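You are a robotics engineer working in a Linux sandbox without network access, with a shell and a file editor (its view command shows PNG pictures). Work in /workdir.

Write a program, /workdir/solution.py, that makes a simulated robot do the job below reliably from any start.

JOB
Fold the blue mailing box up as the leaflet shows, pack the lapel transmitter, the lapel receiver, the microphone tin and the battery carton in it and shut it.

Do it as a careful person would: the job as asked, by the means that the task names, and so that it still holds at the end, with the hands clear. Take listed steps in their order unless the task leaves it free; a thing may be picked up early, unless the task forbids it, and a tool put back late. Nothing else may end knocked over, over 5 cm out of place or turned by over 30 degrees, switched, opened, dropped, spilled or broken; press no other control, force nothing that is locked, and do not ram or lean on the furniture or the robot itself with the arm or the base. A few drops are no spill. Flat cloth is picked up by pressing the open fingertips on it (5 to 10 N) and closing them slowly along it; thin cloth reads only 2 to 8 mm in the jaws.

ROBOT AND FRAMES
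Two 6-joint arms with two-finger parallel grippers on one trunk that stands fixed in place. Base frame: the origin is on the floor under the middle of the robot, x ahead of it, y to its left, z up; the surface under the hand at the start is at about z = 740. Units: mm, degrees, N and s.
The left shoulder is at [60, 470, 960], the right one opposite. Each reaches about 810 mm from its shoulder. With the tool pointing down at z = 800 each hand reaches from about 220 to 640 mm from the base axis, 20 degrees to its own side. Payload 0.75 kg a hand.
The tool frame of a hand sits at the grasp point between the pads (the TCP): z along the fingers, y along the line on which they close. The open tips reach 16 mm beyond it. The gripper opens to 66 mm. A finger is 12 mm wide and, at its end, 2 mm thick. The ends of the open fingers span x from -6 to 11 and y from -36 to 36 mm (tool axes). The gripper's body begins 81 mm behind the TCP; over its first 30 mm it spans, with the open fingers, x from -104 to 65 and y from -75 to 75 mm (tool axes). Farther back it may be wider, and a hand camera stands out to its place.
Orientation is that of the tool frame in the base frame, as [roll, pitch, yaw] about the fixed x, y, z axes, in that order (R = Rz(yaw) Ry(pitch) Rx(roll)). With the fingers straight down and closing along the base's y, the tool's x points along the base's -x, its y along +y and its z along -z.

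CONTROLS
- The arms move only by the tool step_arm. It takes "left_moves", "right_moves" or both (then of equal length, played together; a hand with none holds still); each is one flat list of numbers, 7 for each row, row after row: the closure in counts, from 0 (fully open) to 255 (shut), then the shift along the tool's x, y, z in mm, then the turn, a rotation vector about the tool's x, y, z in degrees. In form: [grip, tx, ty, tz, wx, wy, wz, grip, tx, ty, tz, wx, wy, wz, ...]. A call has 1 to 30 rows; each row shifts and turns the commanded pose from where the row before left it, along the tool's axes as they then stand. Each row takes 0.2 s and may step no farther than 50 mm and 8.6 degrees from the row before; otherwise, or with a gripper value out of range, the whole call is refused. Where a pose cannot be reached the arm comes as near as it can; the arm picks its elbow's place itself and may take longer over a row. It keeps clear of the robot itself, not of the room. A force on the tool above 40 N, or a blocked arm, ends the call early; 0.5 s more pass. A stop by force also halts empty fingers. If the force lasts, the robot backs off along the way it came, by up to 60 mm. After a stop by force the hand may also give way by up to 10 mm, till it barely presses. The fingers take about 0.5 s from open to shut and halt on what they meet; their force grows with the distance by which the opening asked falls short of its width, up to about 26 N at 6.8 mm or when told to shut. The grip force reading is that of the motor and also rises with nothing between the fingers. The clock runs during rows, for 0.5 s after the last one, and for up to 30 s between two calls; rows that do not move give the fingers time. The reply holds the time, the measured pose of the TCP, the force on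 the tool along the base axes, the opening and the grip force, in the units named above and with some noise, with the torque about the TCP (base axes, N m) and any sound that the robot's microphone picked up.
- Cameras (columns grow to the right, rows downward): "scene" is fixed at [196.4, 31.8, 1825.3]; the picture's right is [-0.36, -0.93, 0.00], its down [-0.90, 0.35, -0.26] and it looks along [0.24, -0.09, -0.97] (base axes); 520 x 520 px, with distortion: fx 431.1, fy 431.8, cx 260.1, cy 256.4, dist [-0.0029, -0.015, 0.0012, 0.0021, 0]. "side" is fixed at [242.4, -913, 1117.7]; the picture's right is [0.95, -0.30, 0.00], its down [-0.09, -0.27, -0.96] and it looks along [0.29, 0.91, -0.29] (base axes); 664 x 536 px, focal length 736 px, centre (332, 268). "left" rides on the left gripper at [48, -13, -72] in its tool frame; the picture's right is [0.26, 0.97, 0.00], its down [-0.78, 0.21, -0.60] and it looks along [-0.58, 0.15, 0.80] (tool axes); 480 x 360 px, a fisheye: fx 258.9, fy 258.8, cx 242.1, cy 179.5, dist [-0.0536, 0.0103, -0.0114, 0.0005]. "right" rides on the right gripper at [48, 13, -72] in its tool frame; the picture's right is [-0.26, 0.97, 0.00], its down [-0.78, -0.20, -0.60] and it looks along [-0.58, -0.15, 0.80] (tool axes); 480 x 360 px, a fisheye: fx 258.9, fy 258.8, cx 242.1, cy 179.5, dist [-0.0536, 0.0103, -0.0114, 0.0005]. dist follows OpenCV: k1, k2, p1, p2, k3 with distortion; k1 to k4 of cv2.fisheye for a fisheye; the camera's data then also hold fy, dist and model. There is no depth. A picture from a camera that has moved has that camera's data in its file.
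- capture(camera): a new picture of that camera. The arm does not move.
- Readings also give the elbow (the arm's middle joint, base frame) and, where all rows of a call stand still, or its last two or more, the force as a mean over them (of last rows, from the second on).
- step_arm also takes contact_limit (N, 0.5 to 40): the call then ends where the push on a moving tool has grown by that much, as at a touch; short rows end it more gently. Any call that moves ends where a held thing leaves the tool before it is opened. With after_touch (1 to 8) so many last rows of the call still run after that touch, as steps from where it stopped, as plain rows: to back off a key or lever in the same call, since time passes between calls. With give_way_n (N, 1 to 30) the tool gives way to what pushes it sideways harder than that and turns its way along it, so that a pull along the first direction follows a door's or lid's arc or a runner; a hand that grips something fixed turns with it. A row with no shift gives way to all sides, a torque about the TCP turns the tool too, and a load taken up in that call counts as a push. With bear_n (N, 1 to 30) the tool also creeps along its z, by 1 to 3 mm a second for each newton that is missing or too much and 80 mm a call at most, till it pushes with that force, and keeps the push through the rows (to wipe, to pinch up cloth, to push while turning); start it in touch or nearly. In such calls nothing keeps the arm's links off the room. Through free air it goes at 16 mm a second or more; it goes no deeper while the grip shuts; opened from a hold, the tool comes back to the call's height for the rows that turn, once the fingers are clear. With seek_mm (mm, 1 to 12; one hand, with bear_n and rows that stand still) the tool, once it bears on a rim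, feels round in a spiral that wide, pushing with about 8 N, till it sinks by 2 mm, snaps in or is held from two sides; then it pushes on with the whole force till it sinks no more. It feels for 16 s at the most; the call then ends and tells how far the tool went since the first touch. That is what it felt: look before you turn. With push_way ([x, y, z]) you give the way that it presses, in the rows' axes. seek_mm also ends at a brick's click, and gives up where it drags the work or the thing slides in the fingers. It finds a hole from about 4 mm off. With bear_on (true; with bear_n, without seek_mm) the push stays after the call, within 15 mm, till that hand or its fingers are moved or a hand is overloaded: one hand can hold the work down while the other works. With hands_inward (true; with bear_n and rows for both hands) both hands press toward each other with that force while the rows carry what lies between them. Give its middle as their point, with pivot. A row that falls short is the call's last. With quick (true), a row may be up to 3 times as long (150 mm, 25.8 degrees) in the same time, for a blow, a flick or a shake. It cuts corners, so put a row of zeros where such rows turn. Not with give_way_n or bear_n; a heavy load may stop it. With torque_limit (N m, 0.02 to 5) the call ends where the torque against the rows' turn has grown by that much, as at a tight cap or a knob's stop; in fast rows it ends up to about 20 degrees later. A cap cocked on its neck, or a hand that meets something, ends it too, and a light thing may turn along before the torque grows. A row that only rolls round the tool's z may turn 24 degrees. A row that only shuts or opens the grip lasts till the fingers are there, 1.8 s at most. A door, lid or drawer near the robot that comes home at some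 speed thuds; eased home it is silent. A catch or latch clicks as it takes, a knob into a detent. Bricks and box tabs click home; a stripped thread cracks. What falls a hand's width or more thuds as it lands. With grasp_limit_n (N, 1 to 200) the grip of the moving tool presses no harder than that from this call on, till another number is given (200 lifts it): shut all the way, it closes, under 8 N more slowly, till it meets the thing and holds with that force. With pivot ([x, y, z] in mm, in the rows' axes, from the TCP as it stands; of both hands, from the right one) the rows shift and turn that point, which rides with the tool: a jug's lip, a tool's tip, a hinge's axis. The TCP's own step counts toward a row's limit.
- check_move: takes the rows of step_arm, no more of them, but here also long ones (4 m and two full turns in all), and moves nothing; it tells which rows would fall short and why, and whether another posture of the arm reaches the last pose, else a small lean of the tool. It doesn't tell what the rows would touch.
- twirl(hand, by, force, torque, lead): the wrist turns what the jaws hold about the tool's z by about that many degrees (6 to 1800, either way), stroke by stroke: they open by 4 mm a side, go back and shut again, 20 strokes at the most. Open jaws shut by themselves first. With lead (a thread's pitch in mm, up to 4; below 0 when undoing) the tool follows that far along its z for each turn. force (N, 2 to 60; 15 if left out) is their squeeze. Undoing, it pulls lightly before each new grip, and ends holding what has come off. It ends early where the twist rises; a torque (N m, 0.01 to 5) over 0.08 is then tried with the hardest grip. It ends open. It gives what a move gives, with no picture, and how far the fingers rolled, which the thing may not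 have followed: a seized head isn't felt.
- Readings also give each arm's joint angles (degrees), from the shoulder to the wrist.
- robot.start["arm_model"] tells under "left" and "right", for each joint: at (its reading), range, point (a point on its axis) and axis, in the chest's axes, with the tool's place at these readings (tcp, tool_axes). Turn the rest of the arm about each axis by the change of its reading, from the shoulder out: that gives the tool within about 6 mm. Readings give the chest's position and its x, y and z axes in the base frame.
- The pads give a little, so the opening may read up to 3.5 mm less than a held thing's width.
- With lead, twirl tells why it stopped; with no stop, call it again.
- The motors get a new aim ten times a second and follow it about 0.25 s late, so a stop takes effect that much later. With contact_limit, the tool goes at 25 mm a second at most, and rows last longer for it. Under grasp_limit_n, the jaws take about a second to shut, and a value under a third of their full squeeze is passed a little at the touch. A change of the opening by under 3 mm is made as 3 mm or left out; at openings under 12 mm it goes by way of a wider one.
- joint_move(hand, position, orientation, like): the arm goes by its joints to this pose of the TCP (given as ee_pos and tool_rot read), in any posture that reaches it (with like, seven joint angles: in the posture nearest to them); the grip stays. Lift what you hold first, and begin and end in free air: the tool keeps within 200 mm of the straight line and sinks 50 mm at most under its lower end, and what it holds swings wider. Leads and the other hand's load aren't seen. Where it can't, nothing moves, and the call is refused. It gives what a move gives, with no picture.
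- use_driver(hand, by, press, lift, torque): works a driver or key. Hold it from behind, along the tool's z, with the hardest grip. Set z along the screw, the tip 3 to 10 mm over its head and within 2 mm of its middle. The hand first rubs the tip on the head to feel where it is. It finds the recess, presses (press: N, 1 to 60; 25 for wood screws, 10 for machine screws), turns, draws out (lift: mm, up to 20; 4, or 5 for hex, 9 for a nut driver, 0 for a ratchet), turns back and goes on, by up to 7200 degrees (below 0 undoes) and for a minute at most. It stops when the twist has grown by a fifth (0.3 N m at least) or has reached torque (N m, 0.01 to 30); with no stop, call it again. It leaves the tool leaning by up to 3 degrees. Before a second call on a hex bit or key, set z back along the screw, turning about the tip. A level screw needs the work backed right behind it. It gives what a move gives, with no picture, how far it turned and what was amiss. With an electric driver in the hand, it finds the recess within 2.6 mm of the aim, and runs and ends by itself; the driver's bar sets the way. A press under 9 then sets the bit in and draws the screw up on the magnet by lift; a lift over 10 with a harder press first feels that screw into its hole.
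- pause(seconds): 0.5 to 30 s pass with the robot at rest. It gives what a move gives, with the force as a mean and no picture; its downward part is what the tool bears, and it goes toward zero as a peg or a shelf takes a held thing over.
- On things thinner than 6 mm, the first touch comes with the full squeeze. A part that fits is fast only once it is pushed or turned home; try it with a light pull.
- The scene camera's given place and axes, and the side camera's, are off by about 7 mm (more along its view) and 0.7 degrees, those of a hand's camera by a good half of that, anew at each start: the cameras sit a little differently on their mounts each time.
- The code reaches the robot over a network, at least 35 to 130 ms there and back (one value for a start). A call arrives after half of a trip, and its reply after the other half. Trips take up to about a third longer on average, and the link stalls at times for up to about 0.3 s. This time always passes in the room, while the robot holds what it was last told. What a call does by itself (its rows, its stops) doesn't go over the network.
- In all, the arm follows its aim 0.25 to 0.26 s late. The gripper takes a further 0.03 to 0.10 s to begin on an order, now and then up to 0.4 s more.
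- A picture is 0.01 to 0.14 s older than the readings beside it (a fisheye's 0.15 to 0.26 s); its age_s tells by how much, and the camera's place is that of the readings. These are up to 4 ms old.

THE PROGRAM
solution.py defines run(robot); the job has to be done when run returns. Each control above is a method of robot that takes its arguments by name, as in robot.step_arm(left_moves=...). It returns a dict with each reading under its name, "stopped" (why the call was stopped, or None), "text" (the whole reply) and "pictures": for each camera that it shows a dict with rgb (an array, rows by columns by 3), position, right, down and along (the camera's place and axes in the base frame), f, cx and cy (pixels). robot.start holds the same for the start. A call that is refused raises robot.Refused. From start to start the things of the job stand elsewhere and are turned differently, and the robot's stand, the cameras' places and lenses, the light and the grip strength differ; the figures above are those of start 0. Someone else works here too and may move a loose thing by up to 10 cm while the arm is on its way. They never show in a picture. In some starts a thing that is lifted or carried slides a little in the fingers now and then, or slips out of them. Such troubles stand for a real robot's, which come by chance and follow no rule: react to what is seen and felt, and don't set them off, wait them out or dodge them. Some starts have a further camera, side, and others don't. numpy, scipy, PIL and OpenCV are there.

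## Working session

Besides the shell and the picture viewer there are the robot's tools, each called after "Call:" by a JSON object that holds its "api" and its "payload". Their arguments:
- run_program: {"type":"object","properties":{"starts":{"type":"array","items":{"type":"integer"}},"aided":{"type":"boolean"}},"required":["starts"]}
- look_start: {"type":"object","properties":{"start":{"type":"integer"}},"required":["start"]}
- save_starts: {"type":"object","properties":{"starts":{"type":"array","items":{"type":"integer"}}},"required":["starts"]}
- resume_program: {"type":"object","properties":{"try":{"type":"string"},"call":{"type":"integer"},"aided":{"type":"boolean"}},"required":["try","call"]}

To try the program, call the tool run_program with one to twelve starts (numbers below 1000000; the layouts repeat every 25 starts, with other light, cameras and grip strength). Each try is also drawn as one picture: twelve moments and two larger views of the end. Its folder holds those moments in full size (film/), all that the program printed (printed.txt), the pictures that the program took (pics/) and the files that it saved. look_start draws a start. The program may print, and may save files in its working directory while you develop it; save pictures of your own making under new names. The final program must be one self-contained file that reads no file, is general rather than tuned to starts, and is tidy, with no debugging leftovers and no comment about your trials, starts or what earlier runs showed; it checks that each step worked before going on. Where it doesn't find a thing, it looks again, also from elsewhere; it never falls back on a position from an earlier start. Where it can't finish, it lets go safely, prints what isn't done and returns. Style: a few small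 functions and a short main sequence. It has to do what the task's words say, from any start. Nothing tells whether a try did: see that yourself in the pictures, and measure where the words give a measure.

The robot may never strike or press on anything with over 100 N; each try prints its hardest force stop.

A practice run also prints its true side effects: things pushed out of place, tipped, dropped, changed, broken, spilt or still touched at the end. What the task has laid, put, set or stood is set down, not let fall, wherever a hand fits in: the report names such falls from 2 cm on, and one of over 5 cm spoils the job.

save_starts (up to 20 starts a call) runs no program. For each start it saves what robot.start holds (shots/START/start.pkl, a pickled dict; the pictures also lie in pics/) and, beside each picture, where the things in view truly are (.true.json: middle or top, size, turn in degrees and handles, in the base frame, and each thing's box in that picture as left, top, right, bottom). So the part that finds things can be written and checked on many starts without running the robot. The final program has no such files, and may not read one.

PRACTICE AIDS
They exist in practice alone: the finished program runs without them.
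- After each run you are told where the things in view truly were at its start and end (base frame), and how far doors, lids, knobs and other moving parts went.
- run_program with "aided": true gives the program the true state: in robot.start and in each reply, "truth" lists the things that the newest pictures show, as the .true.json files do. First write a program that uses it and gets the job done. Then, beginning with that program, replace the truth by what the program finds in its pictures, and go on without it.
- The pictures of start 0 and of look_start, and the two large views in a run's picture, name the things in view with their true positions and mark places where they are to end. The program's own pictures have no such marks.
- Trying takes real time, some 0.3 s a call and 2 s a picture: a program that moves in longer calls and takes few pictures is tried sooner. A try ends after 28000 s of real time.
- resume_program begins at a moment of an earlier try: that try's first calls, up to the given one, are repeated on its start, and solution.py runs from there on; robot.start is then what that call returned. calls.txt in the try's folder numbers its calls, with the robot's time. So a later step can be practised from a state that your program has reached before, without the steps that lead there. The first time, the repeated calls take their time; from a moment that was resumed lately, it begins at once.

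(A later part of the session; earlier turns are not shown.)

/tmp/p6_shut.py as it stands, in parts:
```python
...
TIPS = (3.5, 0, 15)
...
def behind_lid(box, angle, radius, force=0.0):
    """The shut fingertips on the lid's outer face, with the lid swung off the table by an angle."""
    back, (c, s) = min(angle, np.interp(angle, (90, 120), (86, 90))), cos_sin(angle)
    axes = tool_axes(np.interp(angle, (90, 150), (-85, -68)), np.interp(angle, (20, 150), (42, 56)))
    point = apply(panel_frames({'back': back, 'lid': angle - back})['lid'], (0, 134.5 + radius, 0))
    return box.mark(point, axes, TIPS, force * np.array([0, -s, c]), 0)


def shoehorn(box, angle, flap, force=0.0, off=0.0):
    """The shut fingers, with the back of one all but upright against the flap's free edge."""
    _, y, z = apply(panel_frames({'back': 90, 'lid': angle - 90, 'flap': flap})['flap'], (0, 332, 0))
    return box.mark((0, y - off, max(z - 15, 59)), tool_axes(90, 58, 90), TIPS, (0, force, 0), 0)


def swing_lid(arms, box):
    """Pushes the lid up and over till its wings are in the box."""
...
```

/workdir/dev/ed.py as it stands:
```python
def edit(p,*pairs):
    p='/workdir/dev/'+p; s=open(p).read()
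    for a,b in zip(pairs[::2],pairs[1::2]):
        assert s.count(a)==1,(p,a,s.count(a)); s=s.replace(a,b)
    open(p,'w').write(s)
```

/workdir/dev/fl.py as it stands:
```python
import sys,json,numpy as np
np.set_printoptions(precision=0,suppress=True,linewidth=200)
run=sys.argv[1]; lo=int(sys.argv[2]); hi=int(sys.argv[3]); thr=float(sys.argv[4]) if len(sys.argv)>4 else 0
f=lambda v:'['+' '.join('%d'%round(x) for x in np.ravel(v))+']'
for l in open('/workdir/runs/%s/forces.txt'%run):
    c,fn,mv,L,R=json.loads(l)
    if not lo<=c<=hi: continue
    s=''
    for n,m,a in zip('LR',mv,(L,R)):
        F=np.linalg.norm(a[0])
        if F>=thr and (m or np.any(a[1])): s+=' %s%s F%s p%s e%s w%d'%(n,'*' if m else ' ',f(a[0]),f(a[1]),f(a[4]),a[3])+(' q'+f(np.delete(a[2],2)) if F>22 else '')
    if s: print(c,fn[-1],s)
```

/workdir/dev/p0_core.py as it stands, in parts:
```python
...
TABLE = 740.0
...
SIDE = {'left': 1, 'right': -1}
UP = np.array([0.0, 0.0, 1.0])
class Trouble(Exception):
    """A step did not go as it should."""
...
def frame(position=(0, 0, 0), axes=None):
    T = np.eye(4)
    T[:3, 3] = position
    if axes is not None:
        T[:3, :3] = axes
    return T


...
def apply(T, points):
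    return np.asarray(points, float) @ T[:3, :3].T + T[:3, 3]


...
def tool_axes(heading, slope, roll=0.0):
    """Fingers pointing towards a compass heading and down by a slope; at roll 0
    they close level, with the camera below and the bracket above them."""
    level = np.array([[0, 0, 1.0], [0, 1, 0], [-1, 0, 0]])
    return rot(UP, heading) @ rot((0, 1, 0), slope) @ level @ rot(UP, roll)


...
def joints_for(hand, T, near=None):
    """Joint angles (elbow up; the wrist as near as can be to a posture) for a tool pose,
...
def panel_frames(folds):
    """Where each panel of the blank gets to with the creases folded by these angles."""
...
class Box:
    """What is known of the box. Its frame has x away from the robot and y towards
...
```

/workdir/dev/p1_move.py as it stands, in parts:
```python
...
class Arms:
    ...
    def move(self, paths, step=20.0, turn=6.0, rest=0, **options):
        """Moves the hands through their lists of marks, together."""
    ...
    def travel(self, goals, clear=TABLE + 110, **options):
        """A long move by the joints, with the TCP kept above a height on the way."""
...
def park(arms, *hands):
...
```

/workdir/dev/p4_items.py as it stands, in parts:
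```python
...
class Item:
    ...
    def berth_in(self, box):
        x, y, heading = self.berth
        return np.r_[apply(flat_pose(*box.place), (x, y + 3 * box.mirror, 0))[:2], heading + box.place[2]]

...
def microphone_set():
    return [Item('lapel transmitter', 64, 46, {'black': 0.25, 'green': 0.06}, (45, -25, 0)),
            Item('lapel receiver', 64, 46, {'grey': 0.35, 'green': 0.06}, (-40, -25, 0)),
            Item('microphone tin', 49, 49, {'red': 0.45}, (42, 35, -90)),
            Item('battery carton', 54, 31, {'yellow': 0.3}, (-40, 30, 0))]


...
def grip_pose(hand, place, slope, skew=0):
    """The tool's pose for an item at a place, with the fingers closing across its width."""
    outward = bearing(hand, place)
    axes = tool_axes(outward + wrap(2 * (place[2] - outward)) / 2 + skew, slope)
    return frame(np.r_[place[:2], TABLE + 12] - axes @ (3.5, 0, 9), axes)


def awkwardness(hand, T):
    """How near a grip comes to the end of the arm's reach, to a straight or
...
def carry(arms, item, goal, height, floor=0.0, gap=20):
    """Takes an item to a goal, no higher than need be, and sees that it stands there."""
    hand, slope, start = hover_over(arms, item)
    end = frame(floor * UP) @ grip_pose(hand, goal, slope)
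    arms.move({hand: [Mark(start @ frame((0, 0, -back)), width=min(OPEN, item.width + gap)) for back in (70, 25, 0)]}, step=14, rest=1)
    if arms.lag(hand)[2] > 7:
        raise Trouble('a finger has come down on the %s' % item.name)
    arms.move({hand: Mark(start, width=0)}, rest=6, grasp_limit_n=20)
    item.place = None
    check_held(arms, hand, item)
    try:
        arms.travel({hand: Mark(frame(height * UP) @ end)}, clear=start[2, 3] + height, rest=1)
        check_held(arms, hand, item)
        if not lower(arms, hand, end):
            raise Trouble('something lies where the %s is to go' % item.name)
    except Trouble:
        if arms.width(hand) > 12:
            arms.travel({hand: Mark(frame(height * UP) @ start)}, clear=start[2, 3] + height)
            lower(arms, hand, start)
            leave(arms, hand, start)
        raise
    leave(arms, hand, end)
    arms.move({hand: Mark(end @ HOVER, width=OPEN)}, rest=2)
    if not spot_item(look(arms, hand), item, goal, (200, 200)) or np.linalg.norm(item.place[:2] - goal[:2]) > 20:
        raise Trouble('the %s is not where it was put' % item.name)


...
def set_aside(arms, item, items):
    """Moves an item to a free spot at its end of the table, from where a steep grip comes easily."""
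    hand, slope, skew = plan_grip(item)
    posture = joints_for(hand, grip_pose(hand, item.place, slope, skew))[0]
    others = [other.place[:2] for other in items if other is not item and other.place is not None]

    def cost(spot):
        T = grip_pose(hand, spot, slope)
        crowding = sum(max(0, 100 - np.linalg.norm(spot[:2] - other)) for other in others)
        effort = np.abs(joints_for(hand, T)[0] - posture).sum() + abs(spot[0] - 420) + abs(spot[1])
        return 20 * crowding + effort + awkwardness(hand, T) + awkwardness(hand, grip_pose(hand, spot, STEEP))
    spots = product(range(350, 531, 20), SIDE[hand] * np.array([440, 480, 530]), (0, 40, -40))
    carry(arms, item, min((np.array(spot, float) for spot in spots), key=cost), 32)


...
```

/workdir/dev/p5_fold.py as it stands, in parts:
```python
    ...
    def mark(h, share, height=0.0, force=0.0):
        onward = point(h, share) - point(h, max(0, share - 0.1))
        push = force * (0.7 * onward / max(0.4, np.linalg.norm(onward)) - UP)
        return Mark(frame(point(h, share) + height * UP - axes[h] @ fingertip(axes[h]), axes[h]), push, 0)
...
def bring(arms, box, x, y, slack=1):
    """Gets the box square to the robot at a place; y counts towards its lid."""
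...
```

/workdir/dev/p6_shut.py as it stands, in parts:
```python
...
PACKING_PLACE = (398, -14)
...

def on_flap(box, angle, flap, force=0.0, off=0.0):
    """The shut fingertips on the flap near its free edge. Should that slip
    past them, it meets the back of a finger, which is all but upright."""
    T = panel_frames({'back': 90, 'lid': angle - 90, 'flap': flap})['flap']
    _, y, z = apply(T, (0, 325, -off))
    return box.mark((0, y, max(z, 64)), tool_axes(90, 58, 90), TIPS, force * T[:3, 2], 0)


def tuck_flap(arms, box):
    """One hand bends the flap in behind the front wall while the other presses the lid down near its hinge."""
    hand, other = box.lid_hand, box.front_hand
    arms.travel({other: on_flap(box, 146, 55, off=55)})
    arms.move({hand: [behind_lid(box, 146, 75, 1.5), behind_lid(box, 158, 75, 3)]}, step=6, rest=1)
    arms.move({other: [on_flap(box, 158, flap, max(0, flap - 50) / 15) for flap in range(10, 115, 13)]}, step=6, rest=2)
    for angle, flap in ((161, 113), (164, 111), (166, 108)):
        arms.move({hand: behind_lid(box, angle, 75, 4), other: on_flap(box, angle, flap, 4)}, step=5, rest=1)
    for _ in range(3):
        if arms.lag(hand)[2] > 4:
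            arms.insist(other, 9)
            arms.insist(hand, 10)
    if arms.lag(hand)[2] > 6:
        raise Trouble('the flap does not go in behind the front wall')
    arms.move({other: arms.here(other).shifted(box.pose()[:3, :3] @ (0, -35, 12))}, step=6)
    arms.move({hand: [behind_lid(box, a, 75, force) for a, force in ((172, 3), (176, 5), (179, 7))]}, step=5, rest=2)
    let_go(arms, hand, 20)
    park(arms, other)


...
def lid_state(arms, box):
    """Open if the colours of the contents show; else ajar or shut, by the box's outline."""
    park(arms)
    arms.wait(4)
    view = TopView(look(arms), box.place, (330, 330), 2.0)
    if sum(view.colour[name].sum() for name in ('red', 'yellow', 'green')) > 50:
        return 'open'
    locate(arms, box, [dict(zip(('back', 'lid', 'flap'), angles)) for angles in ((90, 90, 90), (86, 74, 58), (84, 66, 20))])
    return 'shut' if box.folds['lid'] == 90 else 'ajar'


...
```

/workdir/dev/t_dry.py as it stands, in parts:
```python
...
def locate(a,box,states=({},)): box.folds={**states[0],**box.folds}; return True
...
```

```bash
cd /workdir; grep calib runs/111_start*/log.txt | cut -c10-220; sed -n '/pack microphone/,$p' runs/111_start37/log.txt | cut -c1-130 | head -12; python3 dev/fl.py 111_start37 478 505 | cut -c1-150
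```

```text
start25/log.txt:  calib [-0.4  0.3 -0.4  0.4  2.3  4.2  5.4 -7.6 -2.2] [-0.6 -0.3  0.   1.9 -1.6  3.  -5.1 -9.2 -2.1] place err [-0.4 -7.2  0.4]
start25/log.txt:  calib [-0.4  0.3 -0.5  0.4  2.4  4.1  5.6 -7.5 -3. ] [-0.6 -0.2  0.1  1.9 -1.6  3.  -4.5 -8.7 -0.4] place err [ 1.8 -7.5  0.4]
start28/log.txt:  calib [-0.1 -0.  -0.3  1.  -0.1  3.9 -1.8  1.1 -4.2] [-0.1 -0.3  0.2  1.7 -0.1 -1.   0.7 -4.7  1. ] place err [-1.  -2.7 -0.1]
start28/log.txt:  calib [-0.2 -0.1 -0.1  1.  -0.2  3.8 -2.1  0.1 -3.7] [-0.2 -0.3  0.3  1.7 -0.1 -1.   1.1 -4.7  1.5] place err [-1.2 -2.7 -0.2]
start31/log.txt:  calib [-0.  -0.  -0.8 -0.2  0.7 -4.2 -2.8 -2.7 -5.8] [ 0.2  0.3  0.2 -2.  -2.8 -1.5 -9.8  1.7  2.7] place err [ 0.9 -2.9  0.2]
start31/log.txt:  calib [ 0.1 -0.  -0.8 -0.1  0.6 -4.1 -2.9 -2.8 -5.9] [ 0.4  0.4  0.2 -2.1 -2.8 -1.5 -9.7 -0.4  3. ] place err [-0.8 -4.1  0.3]
start37/log.txt:  calib [ 0.8  0.3  0.3 -4.6  3.6 -1.6 -4.4 -3.4 -0.3] [-0.4 -0.3 -0.2  5.7  1.1  1.4 -0.1 -7.8  1. ] place err [-12.4   3.1   0.6]
start37/log.txt:  calib [ 0.8  0.2  0.4 -4.6  3.5 -1.5 -3.1 -4.9 -0.8] [-0.4 -0.5 -0.1  5.6  1.1  1.3 -0.3 -9.3  0.5] place err [-10.5   0.2   0.8]
start43/log.txt:  calib [ 0.8 -0.1 -0.2 -2.4 -0.6  1.2 -6.2  0.4 -2.4] [-0.1 -0.4  0.3  2.1  0.4 -0.   3.5  0.   0.8] place err [-1.7  2.   0.1]
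start43/log.txt:  calib [ 0.7 -0.1 -0.3 -2.5 -0.6  1.  -6.6 -0.4 -3.5] [-0.2 -0.4  0.2  2.   0.5 -0.1  2.5  0.4 -0.8] place err [-1.2  1.9  0.3]
start44/log.txt:  calib [-0.5 -0.  -0.3  1.5  1.   0.6  3.7  1.5 -3.5] [-0.4  0.  -0.3  2.2  0.9  1.4  4.2 -3.2 -0.8] place err [ 0.7 -1.   0.4]
start44/log.txt:  calib [-0.5 -0.2 -0.1  1.4  1.   0.6  2.7  0.8 -4.2] [-0.4 -0.1 -0.1  2.2  0.8  1.4  3.4 -3.3 -0.2] place err [-1.1 -1.5  0.2]
start47/log.txt:  calib [-0.6  0.1 -0.7  2.4  1.6  3.   8.6 -0.9 -1.3] [-0.  -0.2  0.1  0.1 -2.4 -2.1 -3.4 -4.1 -1.3] place err [ 4.9 -3.   0.2]
start47/log.txt:  calib [-0.6 -0.2 -0.6  2.5  1.7  3.   8.  -1.8 -3.7] [-0.1  0.1  0.   0.1 -2.4 -2.1 -3.9 -3.4  1.6] place err [ 5.3 -4.   0.1]
start48/log.txt:  calib [ 0.8  0.1 -0.2 -2.8  0.5  2.  -6.6 -0.4 -4. ] [-0.  -0.1  0.   2.5  0.9 -0.5  4.3 -1.2  1.2] place err [-5.2  3.5  0.2]
start48/log.txt:  calib [ 0.7 -0.2 -0.1 -2.8  0.4  1.8 -6.6 -3.7 -5.8] [-0.2 -0.5  0.3  2.4  0.9 -0.6  3.5 -2.1 -0.1] place err [-3.1 -0.5  0.5]
> 478 pack microphone tin
  spot scene tin 0.97 [351.  439.   -6.1] err [-16.   2.   0.]
  spot scene carton 0.78 [453. 431.  48.] err [-17.  -1.  -1.]
  spot left tin 0.97 [349.  438.   -6.3] err [-18.   1.   0.]
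  spot left tin 0.97 [350.  437.   -6.5] err [-18.   0.   0.]
  spot left tin 0.97 [350.  437.   -6.5] err [-18.   0.   0.]
!! call 496 {'stopped in row 6 (left hand)': 'the force on the tool passed its limit at 40 N (the readings are from after  stopped
!! call 497 {'stopped in row 6 (left hand)': 'the force on the tool passed its limit at 40 N (the readings are from after  stopped
TROUBLE 501 Trouble('stopped in row 6 (left hand): the force on the tool passed its limit at 40 N (the readings are from after the
> 507 pack microphone tin
  spot scene tin 0.97 [349.  438.   -6.3] err [-16.   2.   0.]
  spot scene carton 0.77 [453. 431.  48.] err [-17.  -1.  -1.]
481 _tm  L* F[-7 1 0] p[0 0 0] e[-1 0 -2] w66
483 _tm  L* F[1 0 3] p[0 0 0] e[-2 -1 0] w66
484 _tm  L* F[-2 0 6] p[0 0 0] e[-3 -1 -1] w47
485 _tm  L* F[-2 -1 -3] p[0 0 0] e[-1 -1 0] w47
486 _tm  L* F[0 0 6] p[0 0 -2] e[-3 -1 -1] w47
487 _tm  L* F[5 -1 -3] p[0 0 0] e[-1 -1 -1] w58
488 _tm  L* F[-1 -1 -5] p[0 0 0] e[-2 -1 0] w58
489 _tm  L* F[-1 -1 -4] p[0 0 0] e[-2 -1 0] w65
491 _tm  L* F[-6 1 -1] p[0 0 0] e[-1 0 1] w65
493 _tm  L* F[1 0 3] p[0 0 0] e[0 -1 0] w65
494 _tm  L* F[-1 2 2] p[0 0 0] e[-1 0 -1] w47
495 _tm  L* F[-24 27 3] p[0 0 0] e[-2 -2 14] w47 q[49 63 25 4 86 -37]
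496 _tm  L* F[6 -7 -1] p[0 0 -2] e[3 -7 50] w47
497 _tm  L* F[0 1 0] p[0 0 -2] e[1 -4 29] w47 R* F[-1 -1 0] p[0 0 0] e[-3 -1 -2] w66
498 _tm  L* F[7 0 -4] p[0 0 0] e[-2 -1 -3] w47
499 _tm  L* F[-3 0 14] p[0 0 -2] e[-3 0 -1] w47
500 _tm  L* F[0 -1 -2] p[0 0 0] e[-3 0 -2] w58
501 _tm  L* F[-2 -1 -4] p[0 0 0] e[-3 0 -4] w58
502 _tm  L* F[0 -1 -4] p[0 0 0] e[-3 1 -4] w65
503 _tm  L* F[6 0 0] p[0 0 0] e[-2 0 -4] w65
505 _tm  R* F[5 -1 2] p[0 0 0] e[0 0 0] w66
```

```bash
cd /workdir; python3 - <<'E'
import sys; sys.path.insert(0,'dev')
from ed import edit
s=open('dev/p6_shut.py').read()
a=s.index('def on_flap'); b=s.index('def tuck_flap')
edit('p6_shut.py',s[a:b],'''def shoehorn(box, angle, flap, force=0.0, off=0.0):
    """The shut fingers, with the back of one all but upright against the flap's free edge."""
    _, y, z = apply(panel_frames({'back': 90, 'lid': angle - 90, 'flap': flap})['flap'], (0, 332, 0))
    return box.mark((0, y - off, max(z - 15, 64)), tool_axes(90, 58, 90), TIPS, (0, force, 0), 0)


''',
'''    arms.travel({other: on_flap(box, 146, 55, off=55)})
    arms.move({hand: [behind_lid(box, 146, 75, 1.5), behind_lid(box, 158, 75, 3)]}, step=6, rest=1)
    arms.move({other: [on_flap(box, 158, flap, max(0, flap - 50) / 15) for flap in range(10, 115, 13)]}, step=6, rest=2)
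    for angle, flap in ((161, 113), (164, 111), (166, 108)):
        arms.move({hand: behind_lid(box, angle, 75, 4), other: on_flap(box, angle, flap, 4)}, step=5, rest=1)
''','''    arms.travel({other: shoehorn(box, 156, 55, off=25)}, clear=TABLE + 70)
    arms.move({hand: [behind_lid(box, 146, 75, 1.5), behind_lid(box, 156, 75, 2)]}, step=6, rest=1)
    arms.move({other: [shoehorn(box, 156, flap, (flap - 55) / 13) for flap in (55, 65, 78, 92, 102, 112)]}, step=5, rest=2)
    for angle, flap in ((160, 111), (163, 109), (166, 107)):
        arms.move({hand: behind_lid(box, angle, 75, 4), other: shoehorn(box, angle, flap, 4)}, step=5, rest=1)
''')
edit('p4_items.py','range(350, 531, 20), SIDE','range(390, 531, 20), SIDE',
'''    end = frame(floor * UP) @ grip_pose(hand, goal, slope)
''','''    end = frame(floor * UP) @ grip_pose(hand, goal, slope)
    if joints_for(hand, end)[1] < 12:
        raise Trouble('the %s cannot be carried from where it lies' % item.name)
''',
'''    park(arms)
    locate(arms, box)
    item.taken''','''    bring(arms, box, *PACKING_PLACE, slack=2)
    item.taken''')
E
cat > /tmp/t.py <<'E'
exec(open('/workdir/dev/t_items.py').read().split("if __name__")[0])
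for m in (1,-1):
  for dx,dy in ((0,0),(14,28),(14,-28),(-14,28),(-14,-28)):
    box=Box((398+dx,(-14+dy)*m,0),m); o=[]
    for it,h in zip(microphone_set(),('right','right','left','left')):
        T=frame(1.6*UP)@grip_pose(h,it.berth_in(box),80); o.append('%.0f/%.0f'%(joints_for(h,T)[1],joints_for(h,frame(68*UP)@T)[1]))
    print(m,dx,dy,*o)
for x in (350,370,390,410):
    print(x,[(int(joints_for('left',grip_pose('left',np.array([x,y,a]),80))[0][4]),awkwardness('left',grip_pose('left',np.array([x,y,a]),80))) for y in (440,530) for a in (0,40,-40)])
E
python3 /tmp/t.py
```

```text
1 0 0 48/44 97/93 45/40 83/78
1 14 28 18/14 66/62 55/51 99/95
1 14 -28 61/56 113/109 14/11 52/47
1 -14 28 35/31 80/76 75/70 114/109
1 -14 -28 79/74 129/124 33/29 65/61
-1 0 0 31/27 78/74 61/56 102/97
-1 14 28 44/40 95/90 31/27 70/66
-1 14 -28 0/-4 47/43 70/66 117/113
-1 -14 28 62/57 110/105 49/45 84/80
-1 -14 -28 17/13 61/56 90/86 133/128
350 [(13, inf), (20, 0), (17, 0), (14, 0), (16, 0), (21, 0)]
370 [(16, 0), (21, 0), (19, 0), (16, 0), (19, 0), (23, 0)]
390 [(18, 0), (24, 0), (21, 0), (18, 0), (21, 0), (25, 0)]
410 [(20, 0), (26, 0), (24, 0), (21, 0), (23, 0), (27, 0)]
```

```bash
cd /workdir; wc -l dev/p[0-9]*.py; cat dev/p7_main.py; cat dev/p4_items.py
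```

```text
  275 dev/p0_core.py
  237 dev/p1_move.py
  251 dev/p2_see.py
   63 dev/p3_calib.py
  219 dev/p4_items.py
  400 dev/p5_fold.py
  110 dev/p6_shut.py
   43 dev/p7_main.py
 1598 total


# ---------------------------------------------------------------- the job

def attempt(arms, step, *arguments):
    """Runs a step, and after any trouble gets the hands clear and tries it again."""
    for tries_left in (3, 2, 1, 0):
        try:
            return step(arms, *arguments)
        except (Trouble, arms.robot.Refused) as trouble:
            retreat(arms)
            if not tries_left:
                raise Trouble(trouble)


def survey_work_place(arms, box):
    bring(arms, box, 390, -80)
    survey(arms, box)


def plan(box, items):
    """The steps of the job: what each is for, the function that does it, and its arguments."""
    return ([('survey the blank', survey, box)] +
            [('make room for folding', clear_away, box, item, items) for item in items] +
            [('survey the work place', survey_work_place, box)] +
            [('raise the sides', raise_side, box, s) for s in (1, -1)] +
            [('turn the ears in', turn_ears, box, e) for e in (-1, 1)] +
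            [('roll the front wall in and lock its tabs', roll_front, box), ('fold the back wall up', raise_back, box)] +
            [("fold the lid's wings", raise_wing, box, s) for s in (1, -1)] +
            [("fold the lid's flap", raise_flap, box), ('set the box ready for packing', bring, box, *PACKING_PLACE)] +
            [('pack the ' + item.name, pack, box, item, items) for item in items] +
            [('shut the lid', shut, box)])


def run(robot):
    arms, steps = Arms(robot), [('the whole job',)]
    try:
        steps = plan(attempt(arms, find_blank), microphone_set())
        while steps:
            attempt(arms, *steps[0][1:])
            steps.pop(0)
    except Trouble as trouble:
        print('Stopped: %s. Not done: %s.' % (trouble, ', '.join(dict.fromkeys(step[0] for step in steps))))


# ---------------------------------------------------------------- the things to pack

class Item:
    """A thing to pack: its size, the shares of the colours that mark it, and its berth (offset from
    the middle of the box's inside and heading of its length). Its place is x, y and the heading of its length."""

    def __init__(self, name, length, width, colours, berth):
        self.name, self.length, self.width, self.colours, self.berth = name, length, width, colours, berth
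        self.round, self.place, self.taken = length == width, None, []

    def berth_in(self, box):
        x, y, heading = self.berth
        return np.r_[apply(flat_pose(*box.place), (x, y + 3 * box.mirror, 0))[:2], heading + box.place[2]]

    def outline(self, heading, lean=np.zeros(2)):
        """The outline around its middle, seen with its top displaced against its foot by lean."""
        turns = np.linspace(0, 2 * np.pi, 24)
        corners = np.c_[np.cos(turns), np.sin(turns)] if self.round else np.array(rectangle(-1, 1, -1, 1))
        face = corners * (self.length / 2, self.width / 2) @ rot(UP, heading)[:2, :2].T
        return cv2.convexHull(np.float32(np.r_[face - lean / 2, face + lean / 2]))[:, 0]


ITEM_HEIGHT = 19.0


def microphone_set():
    return [Item('lapel transmitter', 64, 46, {'black': 0.25, 'green': 0.06}, (45, -25, 0)),
            Item('lapel receiver', 64, 46, {'grey': 0.35, 'green': 0.06}, (-40, -25, 0)),
            Item('microphone tin', 49, 49, {'red': 0.45}, (42, 35, -90)),
            Item('battery carton', 54, 31, {'yellow': 0.3}, (-40, 30, 0))]


def match_item(view, item, headings, lean):
    """The best place for a blob of the item's shape and colours with free ground around it, and its score."""
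    found, middle = [], np.zeros(2)
    thing = view.colour['thing'] * (1 - view.draw(item.taken))
    clutter = thing + 0.5 * (1 - view.colour['seen'])
    for heading in [0] if item.round else headings:
        outline = [item.outline(heading, lean)]
        body, gap, ring = (view.draw(outline, margin, middle) for margin in (0, 2, 10))
        scores = summed(thing, body) / body.sum() - (summed(clutter, ring) - summed(clutter, gap)) / (ring.sum() - gap.sum())
        for colour, least in item.colours.items():
            scores *= np.clip(summed(view.colour[colour], body) / body.sum() / least, 0.7 * (colour == 'green'), 1)
        score, place = view.peak(scores)
        found.append((score, *place, heading))
    return max(found)[0], np.array(max(found)[1:])


def spot_item(pic, item, centre=(480, 0), span=(640, 1400)):
    """Looks for an item in a picture, and notes its place if it is there."""
    z = TABLE + ITEM_HEIGHT / 2
    _, place = match_item(TopView(pic, centre, span, 3.0, z), item, range(0, 180, 15), np.zeros(2))
    view = TopView(pic, place, (130, 130), 1.0, z)
    lean = (place[:2] - view.eye[:2]) * ITEM_HEIGHT / (view.eye[2] - z)
    score, place = match_item(view, item, place[2] + np.arange(-21, 22, 3), lean)
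    if item.round:
        place[2] = bearing('left' if place[1] > 0 else 'right', place)
    if score > 0.55:
        item.place = place
    return score > 0.55


def find_item(arms, item, items):
    """Looks for some items with the scene camera. If the place of the one that is wanted
    is not known then, looks for it with each hand's camera, from place to place."""
    park(arms)
    pic = look(arms)
    for other in items:
        spot_item(pic, other)
    if item.place is not None:
        return
    for x, y in ((250, 460), (390, 430), (510, 400), (270, 170), (410, 170)):
        for hand in HANDS:
            arms.travel({hand: Mark(frame((x, y * SIDE[hand], 950), tool_axes(0, 85)), width=OPEN)}, rest=2)
            found = spot_item(look(arms, hand), item)
            park(arms, hand)
            if found:
                return
    raise Trouble('the %s is nowhere to be seen' % item.name)


STEEP = 80
HOVER = frame((0, 0, -110))


def grip_pose(hand, place, slope, skew=0):
    """The tool's pose for an item at a place, with the fingers closing across its width."""
    outward = bearing(hand, place)
    axes = tool_axes(outward + wrap(2 * (place[2] - outward)) / 2 + skew, slope)
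    return frame(np.r_[place[:2], TABLE + 12] - axes @ (3.5, 0, 9), axes)


def awkwardness(hand, T):
    """How near a grip comes to the end of the arm's reach, to a straight or
    over-bent wrist, to the robot's stand and to the things at the back."""
    (q, spare), (over, spare_over) = joints_for(hand, T), joints_for(hand, T @ HOVER)
    body = apply(T, BODY)
    if min(spare, spare_over) < 20 or q[1] > 66 or np.any((body[:, 0] < 195) & (body[:, 2] < 850)):
        return np.inf
    if min(q[4], over[4]) < 14 or over[4] > 108 or abs(q[3] - over[3]) > 25 or abs(q[5]) > 155:
        return np.inf
    return 3 * max(0, q[1] - 58) + max(0, body[:, 0].max() - max(620, T[0, 3] + 40))


def plan_grip(item):
    """The hand, slope and skew for the steepest and squarest grip that comes easily."""
    cost, *way = min((abs(STEEP - slope) + abs(skew) + awkwardness(hand, grip_pose(hand, item.place, slope, skew))
                      - 0.05 * SIDE[hand] * item.place[1], hand, slope, skew)
                     for hand in HANDS for slope in range(50, 111, 10) for skew in (0, 12, -12, 24, -24))
    if cost == np.inf:
        raise Trouble('the %s is out of reach' % item.name)
    return way


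def hover_over(arms, item):
    """Brings a hand over the item, and follows it with that hand's camera if it has been moved."""
    for _ in range(3):
        hand, slope, skew = plan_grip(item)
        park(arms, *(h for h in HANDS if h != hand))
        expected = grip_pose(hand, item.place, slope, skew)
        arms.travel({hand: Mark(expected @ HOVER, width=OPEN)}, rest=2)
        if not spot_item(look(arms, hand), item, item.place, (330, 330)):
            break
        T = grip_pose(hand, item.place, slope, skew)
        if np.abs(untwist(inverse(expected) @ T)).max() < 15:
            return hand, slope, T
    item.place = None
    raise Trouble('the %s is not where it was seen' % item.name)


def check_held(arms, hand, item):
    if not 12 < arms.width(hand) < item.width + 8:
        raise Trouble('the %s is not in the fingers' % item.name)


def lower(arms, hand, T):
    """Lowers what the hand holds until it stands. Tells whether that is as low as it was meant to."""
    arms.move({hand: [Mark(frame(6 * UP) @ T), Mark(T, -2 * UP)]}, step=14, rest=2)
    return arms.lag(hand)[2] < 13


def leave(arms, hand, T):
    arms.move({hand: Mark(T, width=min(OPEN, arms.width(hand) + 11))}, rest=2, grasp_limit_n=200)
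    arms.move({hand: Mark(T @ HOVER)}, step=20, rest=2)


def carry(arms, item, goal, height, floor=0.0, gap=20):
    """Takes an item to a goal, no higher than need be, and sees that it stands there."""
    hand, slope, start = hover_over(arms, item)
    end = frame(floor * UP) @ grip_pose(hand, goal, slope)
    if joints_for(hand, end)[1] < 12:
        raise Trouble('the %s cannot be carried from where it lies' % item.name)
    arms.move({hand: [Mark(start @ frame((0, 0, -back)), width=min(OPEN, item.width + gap)) for back in (70, 25, 0)]}, step=14, rest=1)
    if arms.lag(hand)[2] > 7:
        raise Trouble('a finger has come down on the %s' % item.name)
    arms.move({hand: Mark(start, width=0)}, rest=6, grasp_limit_n=20)
    item.place = None
    check_held(arms, hand, item)
    try:
        arms.travel({hand: Mark(frame(height * UP) @ end)}, clear=start[2, 3] + height, rest=1)
        check_held(arms, hand, item)
        if not lower(arms, hand, end):
            raise Trouble('something lies where the %s is to go' % item.name)
    except Trouble:
        if arms.width(hand) > 12:
            arms.travel({hand: Mark(frame(height * UP) @ start)}, clear=start[2, 3] + height)
            lower(arms, hand, start)
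            leave(arms, hand, start)
        raise
    leave(arms, hand, end)
    arms.move({hand: Mark(end @ HOVER, width=OPEN)}, rest=2)
    if not spot_item(look(arms, hand), item, goal, (200, 200)) or np.linalg.norm(item.place[:2] - goal[:2]) > 20:
        raise Trouble('the %s is not where it was put' % item.name)


def in_the_way(item, box):
    """Whether an item lies where the box is worked on, or where the grip for packing it doesn't come easily."""
    x, y, _ = item.place
    return (x < 650 and -385 < y * box.mirror < 410) or plan_grip(item)[1] != STEEP


def set_aside(arms, item, items):
    """Moves an item to a free spot at its end of the table, from where a steep grip comes easily."""
    hand, slope, skew = plan_grip(item)
    posture = joints_for(hand, grip_pose(hand, item.place, slope, skew))[0]
    others = [other.place[:2] for other in items if other is not item and other.place is not None]

    def cost(spot):
        T = grip_pose(hand, spot, slope)
        crowding = sum(max(0, 100 - np.linalg.norm(spot[:2] - other)) for other in others)
        effort = np.abs(joints_for(hand, T)[0] - posture).sum() + abs(spot[0] - 420) + abs(spot[1])
        return 20 * crowding + effort + awkwardness(hand, T) + awkwardness(hand, grip_pose(hand, spot, STEEP))
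    spots = product(range(390, 531, 20), SIDE[hand] * np.array([440, 480, 530]), (0, 40, -40))
    carry(arms, item, min((np.array(spot, float) for spot in spots), key=cost), 32)


def clear_away(arms, box, item, items):
    find_item(arms, item, items)
    if in_the_way(item, box):
        set_aside(arms, item, items)
    park(arms)


def inside(box, item):
    x, y, _ = apply(inverse(box.pose()), np.r_[item.place[:2], TABLE])
    return abs(x) < 80 and abs(y) < 55


def pack(arms, box, item, items):
    packed, loose = items[:items.index(item)], items[items.index(item):]
    bring(arms, box, *PACKING_PLACE, slack=2)
    item.taken = [other.berth_in(box)[:2] + other.outline(other.berth_in(box)[2]) for other in packed]
    find_item(arms, item, loose)
    if plan_grip(item)[1] != STEEP:
        set_aside(arms, item, loose)
    carry(arms, item, item.berth_in(box), 68, floor=CARD - 1, gap=12 if inside(box, item) else 20)
    park(arms)
```

```bash
cd /workdir; cat dev/p6_shut.py
```

```text
# ---------------------------------------------------------------- shutting

PACKING_PLACE = (398, -14)


def press_rim(arms, box):
    axes = tool_axes(90, 48)
    tip, hand = fingertip(axes), box.front_hand
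    arms.holder = hand
    arms.travel({hand: box.mark((0, -77, 80), axes, tip, width=40)})
    arms.move({hand: [box.mark((0, -77, 59), axes, tip), box.mark((0, -77, 56), axes, tip, -4 * UP)]}, step=6, rest=1)
    arms.move({hand: box.mark((0, -77, 56), axes, tip, (0, 2, -18))}, rest=2)


def raise_lid(arms, box):
    """Swings the lid off the table by a wing, so that a finger can get behind it."""
    def on_wing(back, width, off=0.0):
        T, axes = panel_frames({'back': back})['lid'], tool_axes(-90, 59)
        return box.mark(apply(T, (-96, 195, 20) - off * axes[:, 2]), T[:3, :3] @ axes, TIPS, width=width)
    hand = box.lid_hand
    arms.travel({hand: on_wing(0, 34, 50)})
    arms.move({hand: [on_wing(0, 34), on_wing(0, 0)]}, step=10, rest=3)
    arms.move({hand: [on_wing(a, 0) for a in range(5, 56, 5)]}, step=10, rest=5)
    arms.move({hand: [on_wing(a, 0) for a in (46, 37, 28)] + [on_wing(28, 34)] * 2 + [on_wing(28, 34, 50)]}, step=12)
    box.folds['back'] = 22


def swing_lid(arms, box):
    """Pushes the lid up and over till its wings are in the box, with the other hand on the rim."""
    hand, holder = box.lid_hand, box.front_hand
    if find_lid(arms, box) == 0:
        bring(arms, box, *PACKING_PLACE, slack=3)
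    press_rim(arms, box)
    if box.folds['back'] == 0:
        raise_lid(arms, box)
    still_there(arms, box)
    arms.travel({hand: behind_lid(box, 4, 200)}, clear=TABLE + 170)
    arms.move({hand: [behind_lid(box, 5, 125)] +
               [behind_lid(box, a, np.interp(a, (15, 60), (120, 105)), 1) for a in range(15, 91, 15)]}, step=12, rest=2)
    for angle in (100, 110, 120, 133, 146):
        arms.move({hand: behind_lid(box, angle, 103, 1.5)}, step=10)
        if np.linalg.norm(arms.lag(hand)) > 18:
            raise Trouble('the lid does not swing over')
    here = arms.here(holder)
    arms.move({holder: [here.shifted((0, 0, 0)), here.shifted(box.pose()[:3, :3] @ (0, -45, 15))]}, step=12)
    box.folds.update(back=88, lid=58, flap=58)
    still_there(arms, box)


def shoehorn(box, angle, flap, force=0.0, off=0.0):
    """The shut fingers, with the back of one all but upright against the flap's free edge."""
    _, y, z = apply(panel_frames({'back': 90, 'lid': angle - 90, 'flap': flap})['flap'], (0, 332, 0))
    return box.mark((0, y - off, max(z - 15, 64)), tool_axes(90, 58, 90), TIPS, (0, force, 0), 0)


def tuck_flap(arms, box):
    """One hand bends the flap in behind the front wall while the other presses the lid down near its hinge."""
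    hand, other = box.lid_hand, box.front_hand
    arms.travel({other: shoehorn(box, 156, 55, off=25)}, clear=TABLE + 70)
    arms.move({hand: [behind_lid(box, 146, 75, 1.5), behind_lid(box, 156, 75, 2)]}, step=6, rest=1)
    arms.move({other: [shoehorn(box, 156, flap, (flap - 55) / 13) for flap in (55, 65, 78, 92, 102, 112)]}, step=5, rest=2)
    for angle, flap in ((160, 111), (163, 109), (166, 107)):
        arms.move({hand: behind_lid(box, angle, 75, 4), other: shoehorn(box, angle, flap, 4)}, step=5, rest=1)
    for _ in range(3):
        if arms.lag(hand)[2] > 4:
            arms.insist(other, 9)
            arms.insist(hand, 10)
    if arms.lag(hand)[2] > 6:
        raise Trouble('the flap does not go in behind the front wall')
    arms.move({other: arms.here(other).shifted(box.pose()[:3, :3] @ (0, -35, 12))}, step=6)
    arms.move({hand: [behind_lid(box, a, 75, force) for a, force in ((172, 3), (176, 5), (179, 7))]}, step=5, rest=2)
    let_go(arms, hand, 20)
    park(arms, other)


def press_lid(arms, box):
    """Presses the lid home near its front, and keeps it there while the creases settle."""
    hand, home = box.lid_hand, behind_lid(box, 180, 125)
    arms.travel({hand: home.shifted(25 * UP)}, clear=TABLE + 95)
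    arms.move({hand: [home.shifted(8 * UP), behind_lid(box, 180, 125, 9)]}, step=8)
    arms.wait(10)
    if arms.lag(hand)[2] > 5:
        raise Trouble('the lid does not go down')
    let_go(arms, hand)


def lid_state(arms, box):
    """Open if the colours of the contents show; else ajar or shut, by the box's outline."""
    park(arms)
    arms.wait(4)
    view = TopView(look(arms), box.place, (330, 330), 2.0)
    if sum(view.colour[name].sum() for name in ('red', 'yellow', 'green')) > 50:
        return 'open'
    locate(arms, box, [dict(zip(('back', 'lid', 'flap'), angles)) for angles in ((90, 90, 90), (86, 74, 58), (84, 66, 20))])
    return 'shut' if box.folds['lid'] == 90 else 'ajar'


def shut(arms, box):
    state = lid_state(arms, box)
    if state == 'open':
        swing_lid(arms, box)
    if state == 'ajar':
        arms.travel({box.lid_hand: behind_lid(box, 140, 90)}, clear=TABLE + 170)
    if state != 'shut':
        tuck_flap(arms, box)
    press_lid(arms, box)
    if lid_state(arms, box) != 'shut':
        raise Trouble('the lid has sprung open')
```

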